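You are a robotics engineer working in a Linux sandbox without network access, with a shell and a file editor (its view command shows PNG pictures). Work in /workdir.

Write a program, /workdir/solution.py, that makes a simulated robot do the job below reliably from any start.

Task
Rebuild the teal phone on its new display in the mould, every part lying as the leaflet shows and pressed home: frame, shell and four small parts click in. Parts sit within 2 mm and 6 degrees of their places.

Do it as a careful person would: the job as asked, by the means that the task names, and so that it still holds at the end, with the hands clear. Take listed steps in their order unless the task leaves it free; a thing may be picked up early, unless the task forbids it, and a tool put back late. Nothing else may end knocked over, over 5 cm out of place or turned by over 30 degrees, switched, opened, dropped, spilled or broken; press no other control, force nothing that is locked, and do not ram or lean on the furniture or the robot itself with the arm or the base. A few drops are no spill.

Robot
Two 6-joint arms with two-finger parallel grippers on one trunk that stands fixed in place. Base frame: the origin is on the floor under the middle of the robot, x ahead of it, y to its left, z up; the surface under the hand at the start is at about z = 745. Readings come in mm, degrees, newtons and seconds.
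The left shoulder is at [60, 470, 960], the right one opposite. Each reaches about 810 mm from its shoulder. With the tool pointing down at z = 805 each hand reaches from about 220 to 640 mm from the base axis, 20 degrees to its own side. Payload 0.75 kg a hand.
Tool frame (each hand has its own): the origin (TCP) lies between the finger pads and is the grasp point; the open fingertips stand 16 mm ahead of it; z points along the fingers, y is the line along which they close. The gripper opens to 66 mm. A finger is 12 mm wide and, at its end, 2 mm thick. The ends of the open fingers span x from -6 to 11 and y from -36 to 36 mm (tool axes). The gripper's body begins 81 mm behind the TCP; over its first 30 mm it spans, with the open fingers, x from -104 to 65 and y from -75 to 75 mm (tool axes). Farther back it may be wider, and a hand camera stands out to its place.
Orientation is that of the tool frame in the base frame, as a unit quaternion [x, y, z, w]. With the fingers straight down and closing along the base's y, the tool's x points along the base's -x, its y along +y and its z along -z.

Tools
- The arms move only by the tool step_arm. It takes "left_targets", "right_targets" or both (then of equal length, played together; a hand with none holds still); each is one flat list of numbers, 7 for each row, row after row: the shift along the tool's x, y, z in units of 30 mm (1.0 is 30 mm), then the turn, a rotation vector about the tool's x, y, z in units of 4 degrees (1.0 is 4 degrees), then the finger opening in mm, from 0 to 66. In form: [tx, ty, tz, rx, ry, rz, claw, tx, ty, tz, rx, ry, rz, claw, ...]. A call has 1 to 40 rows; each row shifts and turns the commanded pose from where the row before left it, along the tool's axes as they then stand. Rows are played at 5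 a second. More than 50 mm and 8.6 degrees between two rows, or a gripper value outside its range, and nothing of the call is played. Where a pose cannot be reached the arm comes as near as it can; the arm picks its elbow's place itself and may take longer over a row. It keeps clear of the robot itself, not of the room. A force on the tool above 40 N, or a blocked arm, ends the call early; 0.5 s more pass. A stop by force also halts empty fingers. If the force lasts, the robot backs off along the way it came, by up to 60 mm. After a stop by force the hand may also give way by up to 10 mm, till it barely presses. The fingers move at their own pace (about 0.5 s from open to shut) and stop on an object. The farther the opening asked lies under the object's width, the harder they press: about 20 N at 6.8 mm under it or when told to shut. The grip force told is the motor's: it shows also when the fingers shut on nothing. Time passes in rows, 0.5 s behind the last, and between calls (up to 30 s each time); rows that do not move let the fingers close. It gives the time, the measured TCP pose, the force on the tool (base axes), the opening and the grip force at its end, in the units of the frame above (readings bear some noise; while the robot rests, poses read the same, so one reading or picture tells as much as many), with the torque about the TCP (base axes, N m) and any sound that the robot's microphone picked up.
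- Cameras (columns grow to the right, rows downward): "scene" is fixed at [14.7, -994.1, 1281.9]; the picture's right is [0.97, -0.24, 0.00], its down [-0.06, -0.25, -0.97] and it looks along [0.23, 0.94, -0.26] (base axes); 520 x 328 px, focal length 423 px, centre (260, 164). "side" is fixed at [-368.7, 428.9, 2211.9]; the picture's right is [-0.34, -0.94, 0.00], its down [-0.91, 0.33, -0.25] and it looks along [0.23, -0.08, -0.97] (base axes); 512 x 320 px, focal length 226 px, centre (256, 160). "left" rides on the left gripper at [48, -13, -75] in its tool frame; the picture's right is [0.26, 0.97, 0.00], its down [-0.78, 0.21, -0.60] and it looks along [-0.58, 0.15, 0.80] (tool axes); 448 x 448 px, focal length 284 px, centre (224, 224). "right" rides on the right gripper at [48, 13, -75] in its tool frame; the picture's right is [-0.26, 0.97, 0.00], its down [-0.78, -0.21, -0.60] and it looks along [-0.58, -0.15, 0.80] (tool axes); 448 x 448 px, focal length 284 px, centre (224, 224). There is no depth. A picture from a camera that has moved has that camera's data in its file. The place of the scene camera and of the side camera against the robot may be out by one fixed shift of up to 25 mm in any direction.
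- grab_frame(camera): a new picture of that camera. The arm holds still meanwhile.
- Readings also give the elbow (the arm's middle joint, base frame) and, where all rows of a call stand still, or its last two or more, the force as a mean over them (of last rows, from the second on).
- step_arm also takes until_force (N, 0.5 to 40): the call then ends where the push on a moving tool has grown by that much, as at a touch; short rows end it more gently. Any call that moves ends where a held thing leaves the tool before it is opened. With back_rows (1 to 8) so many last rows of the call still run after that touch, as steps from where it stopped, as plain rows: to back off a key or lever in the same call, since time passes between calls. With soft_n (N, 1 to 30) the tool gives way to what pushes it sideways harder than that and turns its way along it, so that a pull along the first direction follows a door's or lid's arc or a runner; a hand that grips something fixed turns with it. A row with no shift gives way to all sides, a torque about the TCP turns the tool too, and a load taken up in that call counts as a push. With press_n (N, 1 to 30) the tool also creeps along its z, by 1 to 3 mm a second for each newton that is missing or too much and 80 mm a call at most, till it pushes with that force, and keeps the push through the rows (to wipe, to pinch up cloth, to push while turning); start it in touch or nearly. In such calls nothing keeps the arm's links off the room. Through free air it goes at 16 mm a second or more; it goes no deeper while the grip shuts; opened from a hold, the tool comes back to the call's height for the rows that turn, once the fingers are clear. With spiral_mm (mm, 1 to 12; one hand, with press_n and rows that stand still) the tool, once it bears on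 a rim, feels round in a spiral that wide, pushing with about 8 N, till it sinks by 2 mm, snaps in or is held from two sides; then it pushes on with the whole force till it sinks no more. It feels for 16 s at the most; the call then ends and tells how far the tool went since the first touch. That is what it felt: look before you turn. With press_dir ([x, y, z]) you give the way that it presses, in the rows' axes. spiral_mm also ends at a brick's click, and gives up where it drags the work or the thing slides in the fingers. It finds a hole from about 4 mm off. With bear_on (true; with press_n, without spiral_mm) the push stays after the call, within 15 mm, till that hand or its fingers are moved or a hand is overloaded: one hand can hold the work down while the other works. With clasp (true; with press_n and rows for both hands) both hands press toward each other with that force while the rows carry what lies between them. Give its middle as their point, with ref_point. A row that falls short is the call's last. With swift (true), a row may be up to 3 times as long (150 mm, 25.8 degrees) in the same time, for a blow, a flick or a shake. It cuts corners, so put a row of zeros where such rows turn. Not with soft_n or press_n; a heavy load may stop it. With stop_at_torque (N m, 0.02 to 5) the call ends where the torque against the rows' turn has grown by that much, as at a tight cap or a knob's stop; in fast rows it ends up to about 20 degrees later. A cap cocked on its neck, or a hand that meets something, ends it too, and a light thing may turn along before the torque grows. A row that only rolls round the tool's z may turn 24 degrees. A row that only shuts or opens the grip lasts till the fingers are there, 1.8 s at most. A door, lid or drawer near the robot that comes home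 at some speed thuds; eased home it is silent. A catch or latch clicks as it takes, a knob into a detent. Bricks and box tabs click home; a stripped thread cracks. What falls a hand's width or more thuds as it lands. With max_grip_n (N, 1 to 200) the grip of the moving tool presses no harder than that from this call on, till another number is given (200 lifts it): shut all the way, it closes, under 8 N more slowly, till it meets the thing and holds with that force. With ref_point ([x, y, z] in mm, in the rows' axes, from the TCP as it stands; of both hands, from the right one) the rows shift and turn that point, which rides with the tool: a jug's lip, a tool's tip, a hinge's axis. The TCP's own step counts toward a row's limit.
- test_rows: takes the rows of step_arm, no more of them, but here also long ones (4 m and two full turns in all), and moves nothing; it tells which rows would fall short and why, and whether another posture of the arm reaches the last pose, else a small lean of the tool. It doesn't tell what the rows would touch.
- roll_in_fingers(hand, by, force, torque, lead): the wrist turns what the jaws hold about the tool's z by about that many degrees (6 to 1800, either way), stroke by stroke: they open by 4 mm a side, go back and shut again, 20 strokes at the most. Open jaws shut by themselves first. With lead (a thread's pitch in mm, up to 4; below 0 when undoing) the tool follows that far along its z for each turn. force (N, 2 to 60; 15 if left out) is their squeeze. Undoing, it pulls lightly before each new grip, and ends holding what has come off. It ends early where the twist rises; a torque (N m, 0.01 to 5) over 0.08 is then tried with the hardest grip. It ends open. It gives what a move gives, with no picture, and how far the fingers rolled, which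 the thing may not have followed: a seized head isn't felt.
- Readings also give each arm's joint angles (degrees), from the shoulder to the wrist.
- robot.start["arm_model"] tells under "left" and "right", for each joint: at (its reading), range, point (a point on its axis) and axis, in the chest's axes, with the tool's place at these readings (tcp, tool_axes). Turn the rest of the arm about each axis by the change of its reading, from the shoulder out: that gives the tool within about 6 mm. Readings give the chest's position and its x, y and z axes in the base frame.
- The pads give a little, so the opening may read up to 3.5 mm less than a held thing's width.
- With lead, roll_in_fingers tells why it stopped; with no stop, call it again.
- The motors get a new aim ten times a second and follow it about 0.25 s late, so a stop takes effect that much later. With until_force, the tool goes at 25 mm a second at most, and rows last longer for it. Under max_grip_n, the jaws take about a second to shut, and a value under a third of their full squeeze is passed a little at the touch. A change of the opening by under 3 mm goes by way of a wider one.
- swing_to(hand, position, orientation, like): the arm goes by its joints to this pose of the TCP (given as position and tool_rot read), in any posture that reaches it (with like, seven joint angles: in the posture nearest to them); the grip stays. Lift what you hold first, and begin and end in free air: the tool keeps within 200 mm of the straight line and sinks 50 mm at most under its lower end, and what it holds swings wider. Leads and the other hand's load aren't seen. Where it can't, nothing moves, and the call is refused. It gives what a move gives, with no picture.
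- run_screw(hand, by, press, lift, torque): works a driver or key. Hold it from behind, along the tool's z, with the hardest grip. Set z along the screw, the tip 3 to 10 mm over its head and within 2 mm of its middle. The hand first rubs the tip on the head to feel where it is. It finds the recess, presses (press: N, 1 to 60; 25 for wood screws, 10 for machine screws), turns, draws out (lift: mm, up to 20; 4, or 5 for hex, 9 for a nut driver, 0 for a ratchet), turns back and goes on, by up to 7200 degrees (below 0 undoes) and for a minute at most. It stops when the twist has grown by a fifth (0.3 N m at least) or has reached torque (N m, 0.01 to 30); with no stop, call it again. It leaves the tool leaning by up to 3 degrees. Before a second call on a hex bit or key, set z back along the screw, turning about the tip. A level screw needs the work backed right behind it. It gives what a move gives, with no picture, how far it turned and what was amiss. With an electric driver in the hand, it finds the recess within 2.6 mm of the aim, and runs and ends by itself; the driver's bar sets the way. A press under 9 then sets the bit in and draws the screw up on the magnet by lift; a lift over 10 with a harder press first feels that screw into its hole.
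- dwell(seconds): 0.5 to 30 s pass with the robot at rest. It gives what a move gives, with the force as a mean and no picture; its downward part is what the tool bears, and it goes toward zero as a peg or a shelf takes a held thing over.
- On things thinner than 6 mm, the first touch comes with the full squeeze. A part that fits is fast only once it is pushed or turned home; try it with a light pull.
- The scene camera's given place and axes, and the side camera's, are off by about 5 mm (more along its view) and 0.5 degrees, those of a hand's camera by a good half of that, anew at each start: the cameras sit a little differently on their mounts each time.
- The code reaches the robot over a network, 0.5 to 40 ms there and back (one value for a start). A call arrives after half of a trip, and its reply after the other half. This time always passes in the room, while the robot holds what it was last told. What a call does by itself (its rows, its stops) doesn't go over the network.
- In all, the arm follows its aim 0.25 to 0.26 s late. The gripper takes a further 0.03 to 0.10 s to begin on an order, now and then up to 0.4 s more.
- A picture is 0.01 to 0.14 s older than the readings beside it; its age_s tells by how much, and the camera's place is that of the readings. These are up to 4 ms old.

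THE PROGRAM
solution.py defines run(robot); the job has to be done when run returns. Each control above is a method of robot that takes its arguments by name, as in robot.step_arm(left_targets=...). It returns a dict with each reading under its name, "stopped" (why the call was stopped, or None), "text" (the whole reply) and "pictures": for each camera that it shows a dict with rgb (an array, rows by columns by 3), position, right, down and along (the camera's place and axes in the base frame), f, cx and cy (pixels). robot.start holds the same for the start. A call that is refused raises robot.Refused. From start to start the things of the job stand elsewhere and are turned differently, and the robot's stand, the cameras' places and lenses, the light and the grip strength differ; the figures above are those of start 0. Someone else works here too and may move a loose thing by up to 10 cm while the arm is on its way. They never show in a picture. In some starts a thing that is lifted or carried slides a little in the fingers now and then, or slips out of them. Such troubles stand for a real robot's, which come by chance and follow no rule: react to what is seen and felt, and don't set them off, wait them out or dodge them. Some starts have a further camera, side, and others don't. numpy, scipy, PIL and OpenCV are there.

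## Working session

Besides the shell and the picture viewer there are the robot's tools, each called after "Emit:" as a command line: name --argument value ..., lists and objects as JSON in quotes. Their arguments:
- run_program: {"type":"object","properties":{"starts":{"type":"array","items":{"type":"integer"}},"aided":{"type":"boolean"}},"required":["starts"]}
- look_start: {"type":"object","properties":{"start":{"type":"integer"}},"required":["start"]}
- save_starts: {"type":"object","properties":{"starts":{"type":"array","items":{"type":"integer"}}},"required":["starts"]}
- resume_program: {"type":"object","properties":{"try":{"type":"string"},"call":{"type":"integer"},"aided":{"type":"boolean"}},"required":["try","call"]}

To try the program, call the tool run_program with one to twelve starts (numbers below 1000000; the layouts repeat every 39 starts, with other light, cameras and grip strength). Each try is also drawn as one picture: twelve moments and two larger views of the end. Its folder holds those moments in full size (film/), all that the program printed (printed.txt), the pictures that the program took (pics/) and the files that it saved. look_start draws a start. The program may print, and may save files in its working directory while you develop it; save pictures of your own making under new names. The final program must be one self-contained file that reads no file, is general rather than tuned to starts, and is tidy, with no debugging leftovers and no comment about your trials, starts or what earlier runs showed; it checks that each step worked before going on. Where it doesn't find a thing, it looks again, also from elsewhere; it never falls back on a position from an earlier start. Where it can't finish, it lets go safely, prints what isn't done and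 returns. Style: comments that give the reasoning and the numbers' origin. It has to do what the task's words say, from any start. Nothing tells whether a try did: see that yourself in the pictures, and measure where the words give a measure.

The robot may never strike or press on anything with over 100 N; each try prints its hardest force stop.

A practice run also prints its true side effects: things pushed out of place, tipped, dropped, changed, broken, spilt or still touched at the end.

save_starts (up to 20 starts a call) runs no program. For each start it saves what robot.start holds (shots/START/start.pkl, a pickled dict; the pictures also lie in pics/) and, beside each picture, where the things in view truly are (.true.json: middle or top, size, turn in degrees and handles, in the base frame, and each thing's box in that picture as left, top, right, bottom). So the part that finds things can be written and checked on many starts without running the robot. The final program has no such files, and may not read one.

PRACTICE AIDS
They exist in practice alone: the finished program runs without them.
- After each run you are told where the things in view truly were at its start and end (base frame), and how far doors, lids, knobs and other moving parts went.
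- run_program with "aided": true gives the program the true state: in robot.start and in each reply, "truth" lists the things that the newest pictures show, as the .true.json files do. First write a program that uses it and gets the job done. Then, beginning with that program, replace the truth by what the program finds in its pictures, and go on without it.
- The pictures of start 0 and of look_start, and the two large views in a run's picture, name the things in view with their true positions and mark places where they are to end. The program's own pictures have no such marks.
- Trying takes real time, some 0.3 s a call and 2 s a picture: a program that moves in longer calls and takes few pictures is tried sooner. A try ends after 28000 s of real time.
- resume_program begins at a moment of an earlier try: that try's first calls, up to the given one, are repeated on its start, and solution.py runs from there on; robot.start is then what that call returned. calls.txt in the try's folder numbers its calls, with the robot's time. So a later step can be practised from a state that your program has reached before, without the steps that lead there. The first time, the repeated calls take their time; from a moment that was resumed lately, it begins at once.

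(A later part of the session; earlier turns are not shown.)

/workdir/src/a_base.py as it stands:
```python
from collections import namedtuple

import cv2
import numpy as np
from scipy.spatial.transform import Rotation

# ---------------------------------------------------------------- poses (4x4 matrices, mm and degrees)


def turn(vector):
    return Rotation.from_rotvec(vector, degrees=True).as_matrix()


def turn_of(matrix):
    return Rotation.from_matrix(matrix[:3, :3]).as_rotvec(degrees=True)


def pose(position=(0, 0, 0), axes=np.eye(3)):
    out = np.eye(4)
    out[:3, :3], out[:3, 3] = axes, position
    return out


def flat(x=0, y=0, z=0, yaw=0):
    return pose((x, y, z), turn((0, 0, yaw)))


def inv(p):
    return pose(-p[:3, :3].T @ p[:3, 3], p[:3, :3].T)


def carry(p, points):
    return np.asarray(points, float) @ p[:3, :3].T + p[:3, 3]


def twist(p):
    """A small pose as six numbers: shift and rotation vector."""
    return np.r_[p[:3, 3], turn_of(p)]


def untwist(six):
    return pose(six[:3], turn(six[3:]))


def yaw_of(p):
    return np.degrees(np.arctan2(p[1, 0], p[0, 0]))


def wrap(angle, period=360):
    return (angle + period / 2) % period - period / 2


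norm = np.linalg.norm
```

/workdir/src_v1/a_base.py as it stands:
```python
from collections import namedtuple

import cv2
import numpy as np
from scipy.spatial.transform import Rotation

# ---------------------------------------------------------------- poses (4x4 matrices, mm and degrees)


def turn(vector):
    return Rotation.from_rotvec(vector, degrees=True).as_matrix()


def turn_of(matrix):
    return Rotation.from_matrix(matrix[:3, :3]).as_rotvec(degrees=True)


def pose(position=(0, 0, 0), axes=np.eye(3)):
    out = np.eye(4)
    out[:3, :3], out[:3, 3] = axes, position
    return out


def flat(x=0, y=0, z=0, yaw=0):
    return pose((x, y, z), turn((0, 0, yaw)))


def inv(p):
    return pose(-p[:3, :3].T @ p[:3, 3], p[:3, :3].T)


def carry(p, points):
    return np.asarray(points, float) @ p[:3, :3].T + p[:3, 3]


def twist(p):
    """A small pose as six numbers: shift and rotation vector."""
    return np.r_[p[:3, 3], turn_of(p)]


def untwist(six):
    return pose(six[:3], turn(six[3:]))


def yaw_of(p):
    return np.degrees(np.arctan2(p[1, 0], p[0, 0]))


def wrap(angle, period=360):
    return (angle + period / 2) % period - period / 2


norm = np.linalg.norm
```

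```bash
cd /workdir; ls; cat mk.sh; wc -l src/*.py x8.py; cat x8.py
```

```text
__pycache__
an2.py
an3.py
an4.py
an5.py
an6.py
an7.py
an8.py
an9.py
arm0.py
avg.py
ba.py
ba1.pkl
ba1.py
cr.py
dev.py
e1.py
e2.py
e3.py
e4.py
fing.pkl
fing.py
fing2.py
geo.py
kin.py
lf.py
lg.sh
lm.py
mk.sh
mont.py
o2.py
o3.py
ortho.py
ph.py
pics
plot.py
r18.npy
reg.pkl
reg.py
reg.txt
reg2.pkl
runs
sh.py
shots
solution.py
src
src_v1
start0
t.py
t1.py
t_cal.py
t_joint.py
t_search.py
tab.py
tj.py
tr.py
v
x1.py
x2.py
x3.py
x4.py
x5.py
x6.py
x7.py
x8.py
#!/bin/sh
cd /workdir; cat src/a_base.py src/b_arm.py src/c_model.py src/d_things.py src/e_vision.py src/f_hand.py src/g_bench.py "$@" > solution.py; python3 -m py_compile solution.py
   54 src/a_base.py
  116 src/b_arm.py
   58 src/c_model.py
   65 src/d_things.py
  234 src/e_vision.py
  217 src/f_hand.py
   98 src/g_bench.py
  298 src/h_job.py
   41 src/z_dev.py
    7 x8.py
 1188 total
def run(robot):
  try:
    J=Job(robot);J.prepare()
    for step in STEPS:J.fit(step)
    J.tidy();log('FINISHED',J.clicks())
  except (Trouble,Stuck) as e:log('STUCK',repr(e))
  finally:dump()
```

```bash
cd /workdir; cat src/a_base.py src/b_arm.py
```

```text
from collections import namedtuple

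import cv2
import numpy as np
from scipy.spatial.transform import Rotation

# ---------------------------------------------------------------- poses (4x4 matrices, mm and degrees)


def turn(vector):
    return Rotation.from_rotvec(vector, degrees=True).as_matrix()


def turn_of(matrix):
    return Rotation.from_matrix(matrix[:3, :3]).as_rotvec(degrees=True)


def pose(position=(0, 0, 0), axes=np.eye(3)):
    out = np.eye(4)
    out[:3, :3], out[:3, 3] = axes, position
    return out


def flat(x=0, y=0, z=0, yaw=0):
    return pose((x, y, z), turn((0, 0, yaw)))


def inv(p):
    return pose(-p[:3, :3].T @ p[:3, 3], p[:3, :3].T)


def carry(p, points):
    return np.asarray(points, float) @ p[:3, :3].T + p[:3, 3]


def twist(p):
    """A small pose as six numbers: shift and rotation vector."""
    return np.r_[p[:3, 3], turn_of(p)]


def untwist(six):
    return pose(six[:3], turn(six[3:]))


def yaw_of(p):
    return np.degrees(np.arctan2(p[1, 0], p[0, 0]))


def wrap(angle, period=360):
    return (angle + period / 2) % period - period / 2


norm = np.linalg.norm

# ---------------------------------------------------------------- the arms

# Link lengths and joint ranges as robot.start['arm_model'] gives them; all joints are counted as on the right arm.
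UPPER_ARM, FOREARM, HAND = np.array([59.55, 0, 300]), 300, 199.7
LOWEST, HIGHEST = np.array([-175, -104, 2, -175, -105, -175]), np.array([175, 70, 178, 175, 126, 175])
STIFFNESS = np.array([1.5, 4.6, 3.9, 0.3, 0.8, 0.2])  # N m for each degree that a joint trails its command
STICTION = np.array([0.13, 0.9, 0.3, 0.12, 0.15, 0.25])  # degrees that its command must lead before a joint turns
DOWN = turn((0, 180, 0))


class Trouble(Exception):
    """A step can't be finished as planned."""


class Stuck(Exception):
    """A step can't be finished at all."""


class Arm:
    """One arm as its readings tell it, and the pose it was last commanded to."""

    def __init__(self, robot, side):
        self.robot, self.side = robot, side
        self.mirror = 1 if side == 'right' else -1
        self.shoulder = np.array(robot.start['chest position']) + (60, -470 * self.mirror, 0)
        self.grip, self.clicks = 66, 0  # clicks: clips heard taking, less those heard letting go
        self.held = self.span = None  # a held part's pose in the tool, and the opening while it is held
        self.note(robot.start)
        self.command = self.pose

    def note(self, reply):
        name = self.side + '_'
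        self.pose = pose(reply[name + 'position'], Rotation.from_quat(reply[name + 'tool_rot']).as_matrix())
        self.force, self.opening = np.array(reply[name + 'contact_force']), reply[name + 'opening']
        self.listen(reply)

    def listen(self, reply):
        heard = ' '.join(line for line in reply['text'].split('\n') if line.startswith('heard'))
        self.clicks += heard.count('snap') - heard.count('pop')

    def moved(self, reply):
        """Take in the reply to a move, and raise what went wrong in it."""
        self.note(reply)
        stopped = reply.get('stopped') or ''
        if stopped:
            self.command = self.pose
        if self.held is not None and ('left the tool' in stopped or self.opening < self.span - 2.5):
            self.held = None
            raise Trouble('it slipped from the fingers')
        if stopped and 'left the tool' not in stopped:
            raise Trouble(stopped)

    def forward(self, joints):
        """The tool's pose at these joint angles."""
        upper = pose(self.shoulder, turn((0, 0, joints[0])) @ turn((0, joints[1], 0)))
        wrist = pose((0, 0, FOREARM), Rotation.from_euler('ZYZ', joints[3:], degrees=True).as_matrix())
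        return upper @ pose(UPPER_ARM, turn((0, joints[2], 0))) @ wrist @ flat(z=HAND)

    def gearing(self, joints, point):
        """How the tool shifts at this point, and turns, for a degree of each joint."""
        back = inv(self.forward(joints)) @ pose(point)
        return np.array([twist(pose(-point) @ self.forward(joints + k) @ back) * 100 for k in np.eye(6) / 100]).T

    def joints(self, tool):
        """Joint angles for a tool pose, elbow up."""
        wrist = tool[:3, 3] - HAND * tool[:3, 2] - self.shoulder
        upper, crank = norm(UPPER_ARM), np.arctan2(UPPER_ARM[0], UPPER_ARM[2])
        cosine = (wrist @ wrist - upper ** 2 - FOREARM ** 2) / (2 * upper * FOREARM)
        if cosine > 1:
            raise Trouble('out of reach')
        bend = np.arccos(cosine)
        rise = np.arctan2(norm(wrist[:2]), wrist[2]) - np.arctan2(FOREARM * np.sin(bend), upper + FOREARM * cosine)
        waist, shoulder, elbow = np.degrees([np.arctan2(wrist[1], wrist[0]), rise - crank, bend + crank])
        forearm = turn((0, 0, waist)) @ turn((0, shoulder + elbow, 0))
        return np.r_[waist, shoulder, elbow, Rotation.from_matrix(forearm.T @ tool[:3, :3]).as_euler('ZYZ', degrees=True)]

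    def spare(self, tool):
        """How far (mm) the wrist stays within the arm's stretch; small too where a joint nears its end."""
        stretch = norm(UPPER_ARM) + FOREARM - norm(tool[:3, 3] - HAND * tool[:3, 2] - self.shoulder)
        if stretch <= 0:
            return stretch
        joints = self.joints(tool)
        return min(stretch, 4 * min((joints - LOWEST).min(), (HIGHEST - joints).min(), joints[4] - 8))

    def outward(self, point):
        """The level direction from the shoulder to a point."""
        way = (point - self.shoulder) * (1, 1, 0)
        return way / norm(way)

    def play(self, poses, **options):
        """Command these poses, a row each."""
        rows = []
        for step in poses:
            rows += [*twist(inv(self.command) @ step) / (30, 30, 30, 4, 4, 4), self.grip]
            self.command = step
        self.moved(self.robot.step_arm(**{self.side + '_targets': [float(x) for x in rows]}, **options))

    def line(self, goal, pace=45):
        """Rows along a straight line from the present command, at most pace mm and 7 degrees each."""
        start = self.command
        roll = self.joints(goal)[5] - self.joints(start)[5]  # the way round that keeps the last joint in its range
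        shift, tilt = goal[:3, 3] - start[:3, 3], turn_of(goal @ flat(yaw=-roll) @ inv(start))
        count = int(np.clip(np.ceil(max(norm(shift) / pace, norm(tilt + roll * start[:3, 2]) / 7)), 1, 38))
        return [pose(start[:3, 3] + shift * k, turn(tilt * k) @ start[:3, :3] @ turn((0, 0, roll * k)))
                for k in np.arange(1, count + 1) / count]

    def swing(self, goal):
        """Go to a pose by the joints. This hits their angles several times more exactly than rows do."""
        like = np.insert(self.joints(goal) * (self.mirror, 1, 1, self.mirror, 1, self.mirror), 2, 0)
        try:
            reply = self.robot.swing_to(hand=self.side, position=goal[:3, 3].tolist(), like=like.tolist(),
                                        orientation=Rotation.from_matrix(goal[:3, :3]).as_quat().tolist())
        except self.robot.Refused as refusal:
            raise Trouble(str(refusal)) from None
        self.command = goal
        self.moved(reply)
```

```bash
cd /workdir; cat src/c_model.py src/d_things.py src/e_vision.py
```

```text
# ---------------------------------------------------------------- shapes


def outline(x, y, length, width, radius, spacing=None):
    """Points round a rounded rectangle, anticlockwise, with their outward normals.

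    Without spacing these are the polygon's corners; with it, evenly spread samples of its edge."""
    radius = min(radius, length / 2, width / 2)
    half = np.array([length / 2 - radius, width / 2 - radius])
    corners = half * np.array([[1, 1], [-1, 1], [-1, -1], [1, -1], [1, 1]])
    points, normals = [], []
    for k in range(4):
        if spacing:
            arc = round(radius * np.pi / 2 / spacing + 0.2)
            side = round(norm(corners[k + 1] - corners[k]) / spacing)
            angles = k + (np.arange(arc) + 0.5) / max(arc, 1)
            steps = (np.arange(side) + 1) / (side + 1)
        else:
            angles, steps = k + np.linspace(0, 1, 6 if radius else 1), []
        for angle, step in [(a, 0) for a in angles] + [(k + 1, s) for s in steps]:
            normal = np.array([np.cos(angle * np.pi / 2), np.sin(angle * np.pi / 2)])
            points.append(corners[k] + step * (corners[k + 1] - corners[k]) + radius * normal)
            normals.append(normal)
    return np.reshape(points, (-1, 2)) + (x, y), np.reshape(normals, (-1, 2))


def lifted(points, z):
    return np.c_[points, np.full(len(points), float(z))]


class Slab:
    """An upright block with a rounded-rectangle plan; with wall it is a rim round a pocket.

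    edges names the edges that are crisp enough to measure on: t(op), f(oot), i(nner top), j (inner foot)."""

    def __init__(self, x, y, length, width, radius, z0, z1, top, side=None, wall=0, edges='t'):
        self.plan, self.z0, self.z1, self.wall, self.edges = (x, y, length, width, radius), z0, z1, wall, edges
        self.top, self.side = top, side or tuple(0.55 * c for c in top)
        inner = (x, y, length - 2 * wall, width - 2 * wall, max(radius - wall, 0.01 * radius))
        outer = outline(*self.plan)[0]
        self.lids, self.flanks = [lifted(outer, z1)], []
        rings = [outer]
        if wall:
            hole = outline(*inner)[0]
            rings.append(hole[::-1])
            self.lids = [lifted([outer[k - 1], outer[k], hole[k], hole[k - 1]], z1) for k in range(len(outer))]
        if z1 > z0:
            self.flanks = [np.r_[lifted([r[k - 1], r[k]], z0), lifted([r[k], r[k - 1]], z1)]
                           for r in rings for k in range(len(r))]
        spacing = np.clip((length + width) / 30, 1.2, 3)
        samples = [np.zeros((0, 7))]
        for kind in edges:
            points, normals = outline(*(inner if kind in 'ij' else self.plan), spacing)
            normals = -normals if kind in 'ij' else normals
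            foot = kind in 'fj'
            samples.append(np.c_[lifted(points, z0 if foot else z1), lifted(normals, 0), np.full(len(points), foot)])
        self.samples = np.concatenate(samples)

GREEN, BLUE, BEIGE = (66, 115, 64), (88, 120, 150), (170, 163, 145)
METAL, GREY, DARK, BLACK = (175, 175, 170), (135, 138, 146), (58, 58, 62), (25, 25, 25)
RED, ORANGE, YELLOW, GOLD, TEAL = (135, 48, 42), (175, 105, 55), (200, 160, 45), (175, 140, 55), (42, 105, 118)
BOARD, NAVY, PALE, IVORY = (48, 95, 58), (45, 52, 115), (170, 174, 182), (200, 195, 175)


def mark(x, y, length, width, z, colour, radius=0, edges='t'):
    return Slab(x, y, length, width, radius, z, z, colour, edges=edges)


def disc(x, y, diameter, z, colour, edges='t'):
    return mark(x, y, diameter, diameter, z, colour, diameter / 2, edges)


SHAPES = dict(
    display=[Slab(0, 0, 128.2, 59, 7.1, 0, 1.3, BLACK, BLACK, edges='tf'), mark(0, 0, 125.9, 56.4, 1.3, METAL, 5.7),
             mark(6, -4, 72.4, 8, 1.3, ORANGE), mark(51.3, 1, 18.2, 38.2, 1.3, (215, 140, 95)),
             mark(-33.2, -4, 6, 10.2, 1.3, YELLOW), mark(51.7, 10.1, 9, 12.1, 1.3, (70, 120, 170))],
    frame=[Slab(0, 0, 128.1, 59, 7, 0, 0.9, BLACK, BLACK, edges='tf'), mark(0, 0, 120.1, 52.3, 0.9, GREY, 1),
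           mark(8.2, 0, 55.6, 52, 0.9, PALE, edges=''), mark(48.2, 0, 24.8, 52.4, 0.9, DARK),
           mark(-34.85, -9.1, 12, 13.1, 0.9, ORANGE), mark(-33.6, 18.35, 4.75, 5.15, 0.9, (160, 142, 40)),
           mark(8.5, 10.45, 36.2, 5.3, 0.9, (200, 204, 208)), mark(8.5, -10.45, 36.2, 5.3, 0.9, (200, 204, 208)),
           Slab(0, 0, 125.2, 55.85, 4.8, 0.9, 1.95, BLACK, BLACK, wall=1.7, edges='i')],
    shell=[Slab(0, 0, 127.9, 59, 7.1, 0, 6, TEAL, edges='tf'), disc(-39.5, 0.1, 4.1, 6, IVORY),
           disc(-39.5, 14, 13.7, 7.15, DARK)],
    vib=[Slab(0, 0, 8.3, 8.3, 4.15, 0, 3.3, METAL), disc(0, 0, 6.2, 3.7, (45, 85, 160))],
    ear=[Slab(0, 0, 6.6, 13.5, 0, 0, 2.85, METAL), mark(0, 0, 4, 10.9, 3.4, (140, 38, 35))],
    selfie=[Slab(0, 0, 8.1, 8.1, 0, 0, 2.85, (45, 45, 45)), disc(0, 0, 2.7, 4.6, (25, 32, 70))],
    jack=[Slab(0, 0, 13.5, 6.45, 0, 0, 4, IVORY, (150, 150, 135)), mark(5.55, 0, 2.35, 5.9, 4, DARK)],
    cam=[Slab(0, 0, 11, 11, 0, 0, 2.85, GOLD), Slab(0, 0, 8.15, 8.15, 4.075, 2.85, 4, (50, 50, 52), BLACK)],
    shield=[Slab(0, 0, 17.3, 25.2, 0, 0, 2, METAL), mark(0, 0, 11.95, 19.95, 2.35, ORANGE)],
    speaker=[Slab(0, 0, 18.9, 13, 0, 0, 4.2, (45, 45, 45)), mark(0, 0, 13, 9, 4.2, METAL)],
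    glass=[Slab(0, 0, 12, 12, 6, 0, 2.45, METAL), disc(0, 0, 10.6, 2.6, BLACK)],
    main=[Slab(0, 0, 27.8, 50.1, 0, 0, 1, BOARD, edges='tf'),
          disc(9.95, 21.05, 5.3, 1, (205, 180, 110)), disc(9.95, -21.05, 5.3, 1, (205, 180, 110)),
          disc(9.95, 21.05, 2.4, 1, DARK, ''), disc(9.95, -21.05, 2.4, 1, DARK, ''),
          Slab(-5.1, 14.05, 14.1, 14.1, 0, 1, 1.3, (140, 145, 120), wall=1.4, edges='ti'),
          Slab(10.2, 0, 3.2, 11.8, 0, 1, 2.4, DARK), Slab(-3, -9, 14.4, 22.25, 0, 1, 2.25, METAL),
          mark(-3.1, -3.5, 12.1, 9, 2.4, DARK), mark(-3.1, -14.2, 12.1, 9.45, 2.4, DARK)],
    charge=[Slab(0, 0, 19.9, 21.9, 0, 0, 0.8, NAVY, edges='tf'),
            disc(-6, 7.1, 5.6, 0.8, (190, 165, 105)), disc(-6, -6.9, 5.6, 0.8, (190, 165, 105)),
            disc(-6, 7.1, 2.6, 0.8, DARK, ''), disc(-6, -6.9, 2.6, 0.8, DARK, ''),
            Slab(0.2, 6.6, 3.4, 3.1, 0, 0.8, 1.7, GOLD), Slab(6.35, -2.1, 6.7, 8.2, 0, 0.8, 3.35, METAL)],
    batt=[Slab(0, 0, 52.9, 43.2, 0, 0, 4.55, (50, 50, 50)), mark(-22.5, 0, 7.3, 41.5, 4.55, YELLOW)],
    modules=[Slab(0, 0, 206, 204, 6, 0, 4.25, BLUE, edges='tf')],
    panels=[Slab(0, 0, 150, 262, 6, 0, 4.05, BEIGE, edges='tf')],
    mould=[Slab(0, 0, 176, 106, 6, 0, 13.6, METAL, (60, 85, 55)), Slab(0, 0, 116.2, 44.1, 0, 13.6, 22, RED, (35, 18, 15))],
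)

# Where the parts wait on their rests (the rests' own axes); all lie on pedestals whose tops are 13 mm up.
WAITING = dict(
    panels=dict(display=(0, -90), frame=(0, 0), shell=(0, 90)),
    modules=dict(vib=(-78, -78), ear=(-32, -78), selfie=(14, -78), jack=(66, -78), cam=(-78, -22), shield=(-26, -22),
                 speaker=(28, -22), glass=(80, -22), main=(-72, 56), charge=(-16, 56), batt=(58, 56)),
    mould={})
STATIONS = list(WAITING)
PEDESTAL, TABLE = 13, 745

# The pedestals stand 1 mm inside their parts; the mould's posts only hide things, being too shiny to measure on.
for _station, _colour in (('modules', BLUE), ('panels', BEIGE)):
    SHAPES[_station] += [Slab(*at, *np.subtract(SHAPES[part][0].plan[2:4], 2), 0, 4.2, PEDESTAL, _colour, edges='')
                         for part, at in WAITING[_station].items()]
SHAPES['posts'] = [Slab(x * i, y * j, *size, 0, 13.6, 27.5, GREY, edges='')
                   for x, y, *size in ((50, 33, 12, 6), (67.4, 16, 6, 12)) for i in (-1, 1) for j in (-1, 1)]

# ---------------------------------------------------------------- seeing

FINE = 4  # shapes are drawn this many times finer than the picture


class View:
    """One picture with its camera's pose, and what the shapes would look like in it."""

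    def __init__(self, picture, camera=None):
        self.image = np.sqrt(picture['rgb'].astype(np.float32) + 12)  # evens out shadow and glare
        self.focal, self.centre = picture['f'], np.array([picture['cx'], picture['cy']]) - 0.5
        axes = np.array([picture['right'], picture['down'], picture['along']]).T
        self.told = pose(picture['position'], Rotation.from_matrix(axes).as_matrix())
        self.camera = self.told if camera is None else camera
        self.size = np.array(self.image.shape[1::-1])
        self.hidden = np.zeros(self.image.shape[:2], np.uint8)

    def pixels(self, points):
        """Pixel positions of points given in the camera's frame."""
        return points[..., :2] / np.maximum(points[..., 2:], 1) * self.focal + self.centre

    def project(self, points):
        return self.pixels(carry(inv(self.camera), points))

    def is_clear(self, pixels, margin=0):
        """Whether these pixels lie in the picture and not behind the fingers."""
        inside = np.all((pixels >= margin) & (pixels <= self.size - 1 - margin), -1)
        u, v = np.moveaxis(np.clip(np.rint(pixels), 0, self.size - 1).astype(int), -1, 0)
        return inside & (self.hidden[v, u] == 0)

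    def hide(self, points):
        """Leave out of account what lies behind the body with these corners."""
        hull = cv2.convexHull(np.rint(self.project(points)).astype(np.int32))
        cv2.polylines(cv2.fillConvexPoly(self.hidden, hull, 1), [hull], True, 1, 2)

    def draw(self, bodies, ground=GREEN, window=None):
        """Paint (shape, pose) pairs in order. Gives the colours, and which slab shows at each fine pixel."""
        low, high = window if window is not None else (np.zeros(2, int), self.size)
        shape = tuple((high - low)[::-1] * FINE)
        colours, owner = np.empty(shape + (3,), np.uint8), np.zeros(shape, np.int16)
        colours[:] = ground
        number = 0
        for slabs, place in bodies:
            to_camera = inv(self.camera) @ place
            for slab in slabs:
                number += 1
                for faces, colour in ((slab.flanks, slab.side), (slab.lids, slab.top)):
                    if not len(faces):
                        continue
                    faces = carry(to_camera, faces)
                    fine = (self.pixels(faces) - low + 0.5) * FINE - 0.5
                    after = np.roll(fine, -1, 1)
                    facing = (fine[..., 0] * after[..., 1] - fine[..., 1] * after[..., 0]).sum(1) < 0
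                    shown = (fine.max(1) > 0).all(1) & (fine.min(1) < shape[::-1]).all(1)
                    for polygon in np.rint(fine[facing & shown & (faces[..., 2].min(1) > 15)] * 16).astype(np.int32):
                        cv2.fillConvexPoly(colours, polygon, colour, shift=4)
                        cv2.fillConvexPoly(owner, polygon, number, shift=4)
        small = cv2.resize(colours, tuple(high - low), interpolation=cv2.INTER_AREA).astype(np.float32)
        return np.sqrt(cv2.GaussianBlur(small, (0, 0), 0.7) + 12), owner


def cross_sections(image, pixels, normals, offsets):
    """The image's colours along each normal, averaged over three lines side by side."""
    along = normals[:, ::-1] * (1, -1)
    lines = pixels[:, None] + normals[:, None] * offsets[:, None]
    return sum(cv2.remap(image, (lines + k * along[:, None]).astype(np.float32), None, cv2.INTER_LINEAR,
                         borderMode=cv2.BORDER_REPLICATE) for k in (-1, 0, 1)) / 3


class Edges:
    """Points on the shapes' visible edges, each with how well the picture matches at shifts across it."""

    def __init__(self, view, bodies, wanted, reach):
        rows, number = [np.zeros((0, 9))], 0
        for index, (slabs, place) in enumerate(bodies):
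            for slab in slabs:
                number += 1
                if index in wanted:
                    s = slab.samples
                    rows.append(np.c_[carry(place, s[:, :3]), s[:, 3:6] @ place[:3, :3].T, s[:, 6],
                                      np.tile((number, index), (len(s), 1))])
        rows = np.concatenate(rows)
        points = carry(inv(view.camera), rows[:, :3])
        outward = rows[:, 3:6] @ view.camera[:3, :3]
        up = np.array([place[:3, 2] for _, place in bodies])[rows[:, 8].astype(int)] @ view.camera[:3, :3]
        pixels = view.pixels(points)
        normals = (view.pixels(points + np.cross(up, outward) * 0.1) - pixels)[:, ::-1] * (-1, 1)
        normals /= norm(normals, axis=1, keepdims=True) + 1e-9
        keep = (points[:, 2] > 20) & ((rows[:, 6] == 0) | ((outward * points).sum(1) < 0))
        for offset in (-2.5, 0, 2.5):
            keep &= view.is_clear(pixels + offset * normals, 1)
        self.shifts = np.arange(-reach, reach + 0.25, 0.5)
        self.scores = np.zeros((0, len(self.shifts)))
        if keep.any():
            low = np.maximum(pixels[keep].min(0).astype(int) - 8, 0)
            drawn, owner = view.draw(bodies, GREEN, (low, np.minimum(pixels[keep].max(0).astype(int) + 9, view.size)))
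            u, v = np.rint((pixels[keep] - low + 0.5) * FINE - 0.5).astype(int).T
            model = cross_sections(drawn, pixels[keep] - low, normals[keep], np.arange(-6, 7) / 2)
            model -= model.mean(1, keepdims=True)
            contrast = norm(model, axis=(1, 2))
            # An edge counts if nothing drawn later covers it and it stands out from what lies behind.
            shows = (cv2.dilate(owner, np.ones((5, 5)))[v, u] == rows[keep, 7]) & (contrast > 2)
            keep[keep] = shows
        self.points, self.pixels, self.normals = rows[keep, :3], pixels[keep], normals[keep]
        self.slab, self.body, self.rows = rows[keep, 7].astype(int), rows[keep, 8].astype(int), rows[keep]
        if keep.any():
            model, contrast = model[shows], contrast[shows, None]
            seen = cross_sections(view.image, self.pixels, self.normals, np.arange(-reach - 3, reach + 3.25, 0.5))
            seen = np.lib.stride_tricks.sliding_window_view(seen, 13, axis=1)
            seen = seen - seen.mean(3, keepdims=True)
            # Normalised correlation, damped where the picture is much fainter than the model.
            spread = np.sqrt((seen ** 2).sum((2, 3)) + 0.5 + (0.2 * contrast) ** 2)
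            self.scores = np.einsum('nsck,nkc->ns', seen, model) / contrast / spread

    def match(self, expected, width):
        """For each point the best matching shift near the expected one, and a weight for it."""
        s = self.scores
        peaks = (s[:, 1:-1] >= s[:, :-2]) & (s[:, 1:-1] >= s[:, 2:])
        merit = np.clip(s[:, 1:-1] - 0.4, 0, 1) ** 2 * peaks
        best = np.argmax(merit / (1 + ((self.shifts[1:-1] - expected[:, None]) / width) ** 2), 1)
        left, top, right = (s[np.arange(len(s)), best + k] for k in range(3))
        found = self.shifts[best + 1] + 0.25 * (right - left) / np.maximum(2 * top - left - right, 1e-6)
        found += 0.5 / FINE  # filled polygons come out half a fine pixel too large
        weight = merit[np.arange(len(s)), best] / 0.25 / (1 + ((found - expected) / width) ** 2) ** 2
        return np.where(weight > 0, found, expected), np.minimum(weight, 1)

    def slopes(self, view, pivot):
        """How far each point moves across its edge as its body shifts and turns in the pivot's frame."""
        to_camera = inv(view.camera) @ pivot
        local = carry(inv(pivot), self.points)
        points = carry(to_camera, local)
        pull = np.c_[self.normals, -(self.normals * points[:, :2]).sum(1) / points[:, 2]] * view.focal / points[:, 2:]
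        pull = pull @ to_camera[:3, :3]
        return np.c_[pull, np.cross(local, pull) * np.pi / 180]


Fit = namedtuple('Fit', 'motion share count doubt')


def spread(*deviations):
    return np.diag(np.square(deviations))


def align(views, bodies, wanted, pivot, leeway, reaches):
    """Find the motion of the wanted bodies, as one, that brings their edges onto those in the pictures.

    leeway: the covariance of their shift along and turn about the pivot's axes. reaches: pixels
    searched in each pass. Gives the motion, the share of the edge points that agree with it, their
    number, and the covariance that is left."""
    prior, motion = np.linalg.inv(leeway), np.eye(4)
    for reach in reaches:
        moved = [(slabs, motion @ place if k in wanted else place) for k, (slabs, place) in enumerate(bodies)]
        edges = [Edges(view, moved, wanted, reach) for view in views]
        if min(len(edge.points) for edge in edges) < 4:
            return Fit(motion, 0.0, 0, leeway)
        parts = [edge.slopes(view, motion @ pivot) for edge, view in zip(edges, views)]
        slopes, so_far, step = np.concatenate(parts), twist(inv(pivot) @ motion @ pivot), np.zeros(6)
        for width in np.geomspace(reach, 0.7, 8):
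            found, weight = np.hstack([edge.match(part @ step, width) for edge, part in zip(edges, parts)])
            weighted = slopes.T * weight / max(0.6, width / 2) ** 2  # edges are good to about 0.6 px
            information = weighted @ slopes + prior
            step = np.linalg.solve(information, weighted @ found - prior @ so_far)
        motion = motion @ pivot @ untwist(step) @ inv(pivot)
    return Fit(motion, np.mean(weight > 0.15), np.sum(weight > 0.15), np.linalg.inv(information))


def from_above(view, plane, half, scale):
    """The picture laid onto a plane: a square map of this half width (mm) at scale mm a pixel."""
    ticks = np.arange(-round(half / scale), round(half / scale) + 1) * scale
    grid = np.stack(np.meshgrid(ticks, -ticks) + (np.zeros((len(ticks),) * 2),), -1)
    points = carry(inv(view.camera) @ plane, grid)
    pixels = view.pixels(points)
    coarser = scale * view.focal / norm(plane[:3, 3] - view.camera[:3, 3])
    image = cv2.GaussianBlur(view.image, (0, 0), coarser / 2) if coarser > 1.2 else view.image
    return cv2.remap(image, pixels.astype(np.float32), None, cv2.INTER_LINEAR), \
        view.is_clear(pixels) & (points[..., 2] > 20)


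def search(view, bodies, centre, height, size, half, yaws, scale, ground=GREEN):
    """Slide and turn a drawing of the bodies (posed about their own origin) over the picture.

    They are sought within half of centre, their main face lying height above it; size is the radius
    that the drawing covers. Gives the best pose and its correlation."""
    plane = flat(*centre[:2], centre[2] + height)
    seen, clear = from_above(view, plane, half + size, scale)
    backdrop = np.sqrt(np.array(ground, np.float32) + 12)
    seen = (seen - backdrop) * clear[..., None]
    n = 2 * round(size / scale) + 1
    above = View(dict(rgb=np.zeros((n, n, 3)), f=1e5 / scale, cx=n / 2, cy=n / 2, position=(0, 0, 1e5),
                      right=(1, 0, 0), down=(0, -1, 0), along=(0, 0, -1)))
    drawing = above.draw(bodies, ground)[0] - backdrop
    best = (-1, None)
    for yaw in yaws:
        turned = cv2.warpAffine(drawing, cv2.getRotationMatrix2D(((n - 1) / 2,) * 2, float(yaw), 1), (n, n))
        turned -= turned.mean((0, 1))
        region = cv2.dilate((np.abs(turned - turned[0, 0]).sum(2) > 0.3).astype(np.float32), np.ones((9, 9)))
        score = masked_correlation(seen, clear.astype(np.float32), turned, region)
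        row, column = np.unravel_index(np.argmax(score), score.shape)
        if score[row, column] > best[0]:
            middle = (len(score) - 1) / 2
            best = score[row, column], flat(centre[0] + (column - middle) * scale,
                                            centre[1] - (row - middle) * scale, centre[2], yaw)
    return best[1], best[0]


def masked_correlation(seen, clear, drawing, region):
    """Normalised correlation over the pixels that are both in the drawing's region and in clear view."""
    def slide(a, b):
        return cv2.matchTemplate(np.ascontiguousarray(a, np.float32), np.ascontiguousarray(b, np.float32), cv2.TM_CCORR)

    drawing = drawing * region[..., None]
    count = slide(clear, region) + 1
    product, seen_power = slide(seen, drawing), slide((seen ** 2).sum(2), region)
    drawn_power = slide(clear, (drawing ** 2).sum(2))
    for k in range(3):
        seen_sum, drawn_sum = slide(seen[..., k], region), slide(clear, drawing[..., k])
        product -= seen_sum * drawn_sum / count
        seen_power -= seen_sum ** 2 / count
        drawn_power -= drawn_sum ** 2 / count
    drawn_power = np.maximum(drawn_power, 0) + 1
    score = product / np.sqrt((np.maximum(seen_power, 0) + 0.1 * drawn_power) * drawn_power)
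    return score * np.minimum(count / region.sum() / 0.7, 1)  # mostly hidden matches count less


def dark_edge(image, pixels, normals, reach):
    """How far along each normal the picture steps from finger black to something lighter, and by how much."""
    offsets = np.arange(-reach, reach + 0.1, 0.25)
    grey = cross_sections(image, pixels, normals, offsets).mean(2)
    rise = (grey[:, 8:] - grey[:, :-8]) * (grey[:, :-8] < np.median(grey.min(1)) + 3.5)
    around = np.clip(rise.argmax(1), 5, rise.shape[1] - 6)[:, None] + np.arange(-5, 6)
    peak = np.take_along_axis(rise, around, 1)
    peak = np.maximum(peak - peak.max(1, keepdims=True) / 2, 0) + 1e-9
    return (peak * offsets[around + 4]).sum(1) / peak.sum(1), rise.max(1)
```

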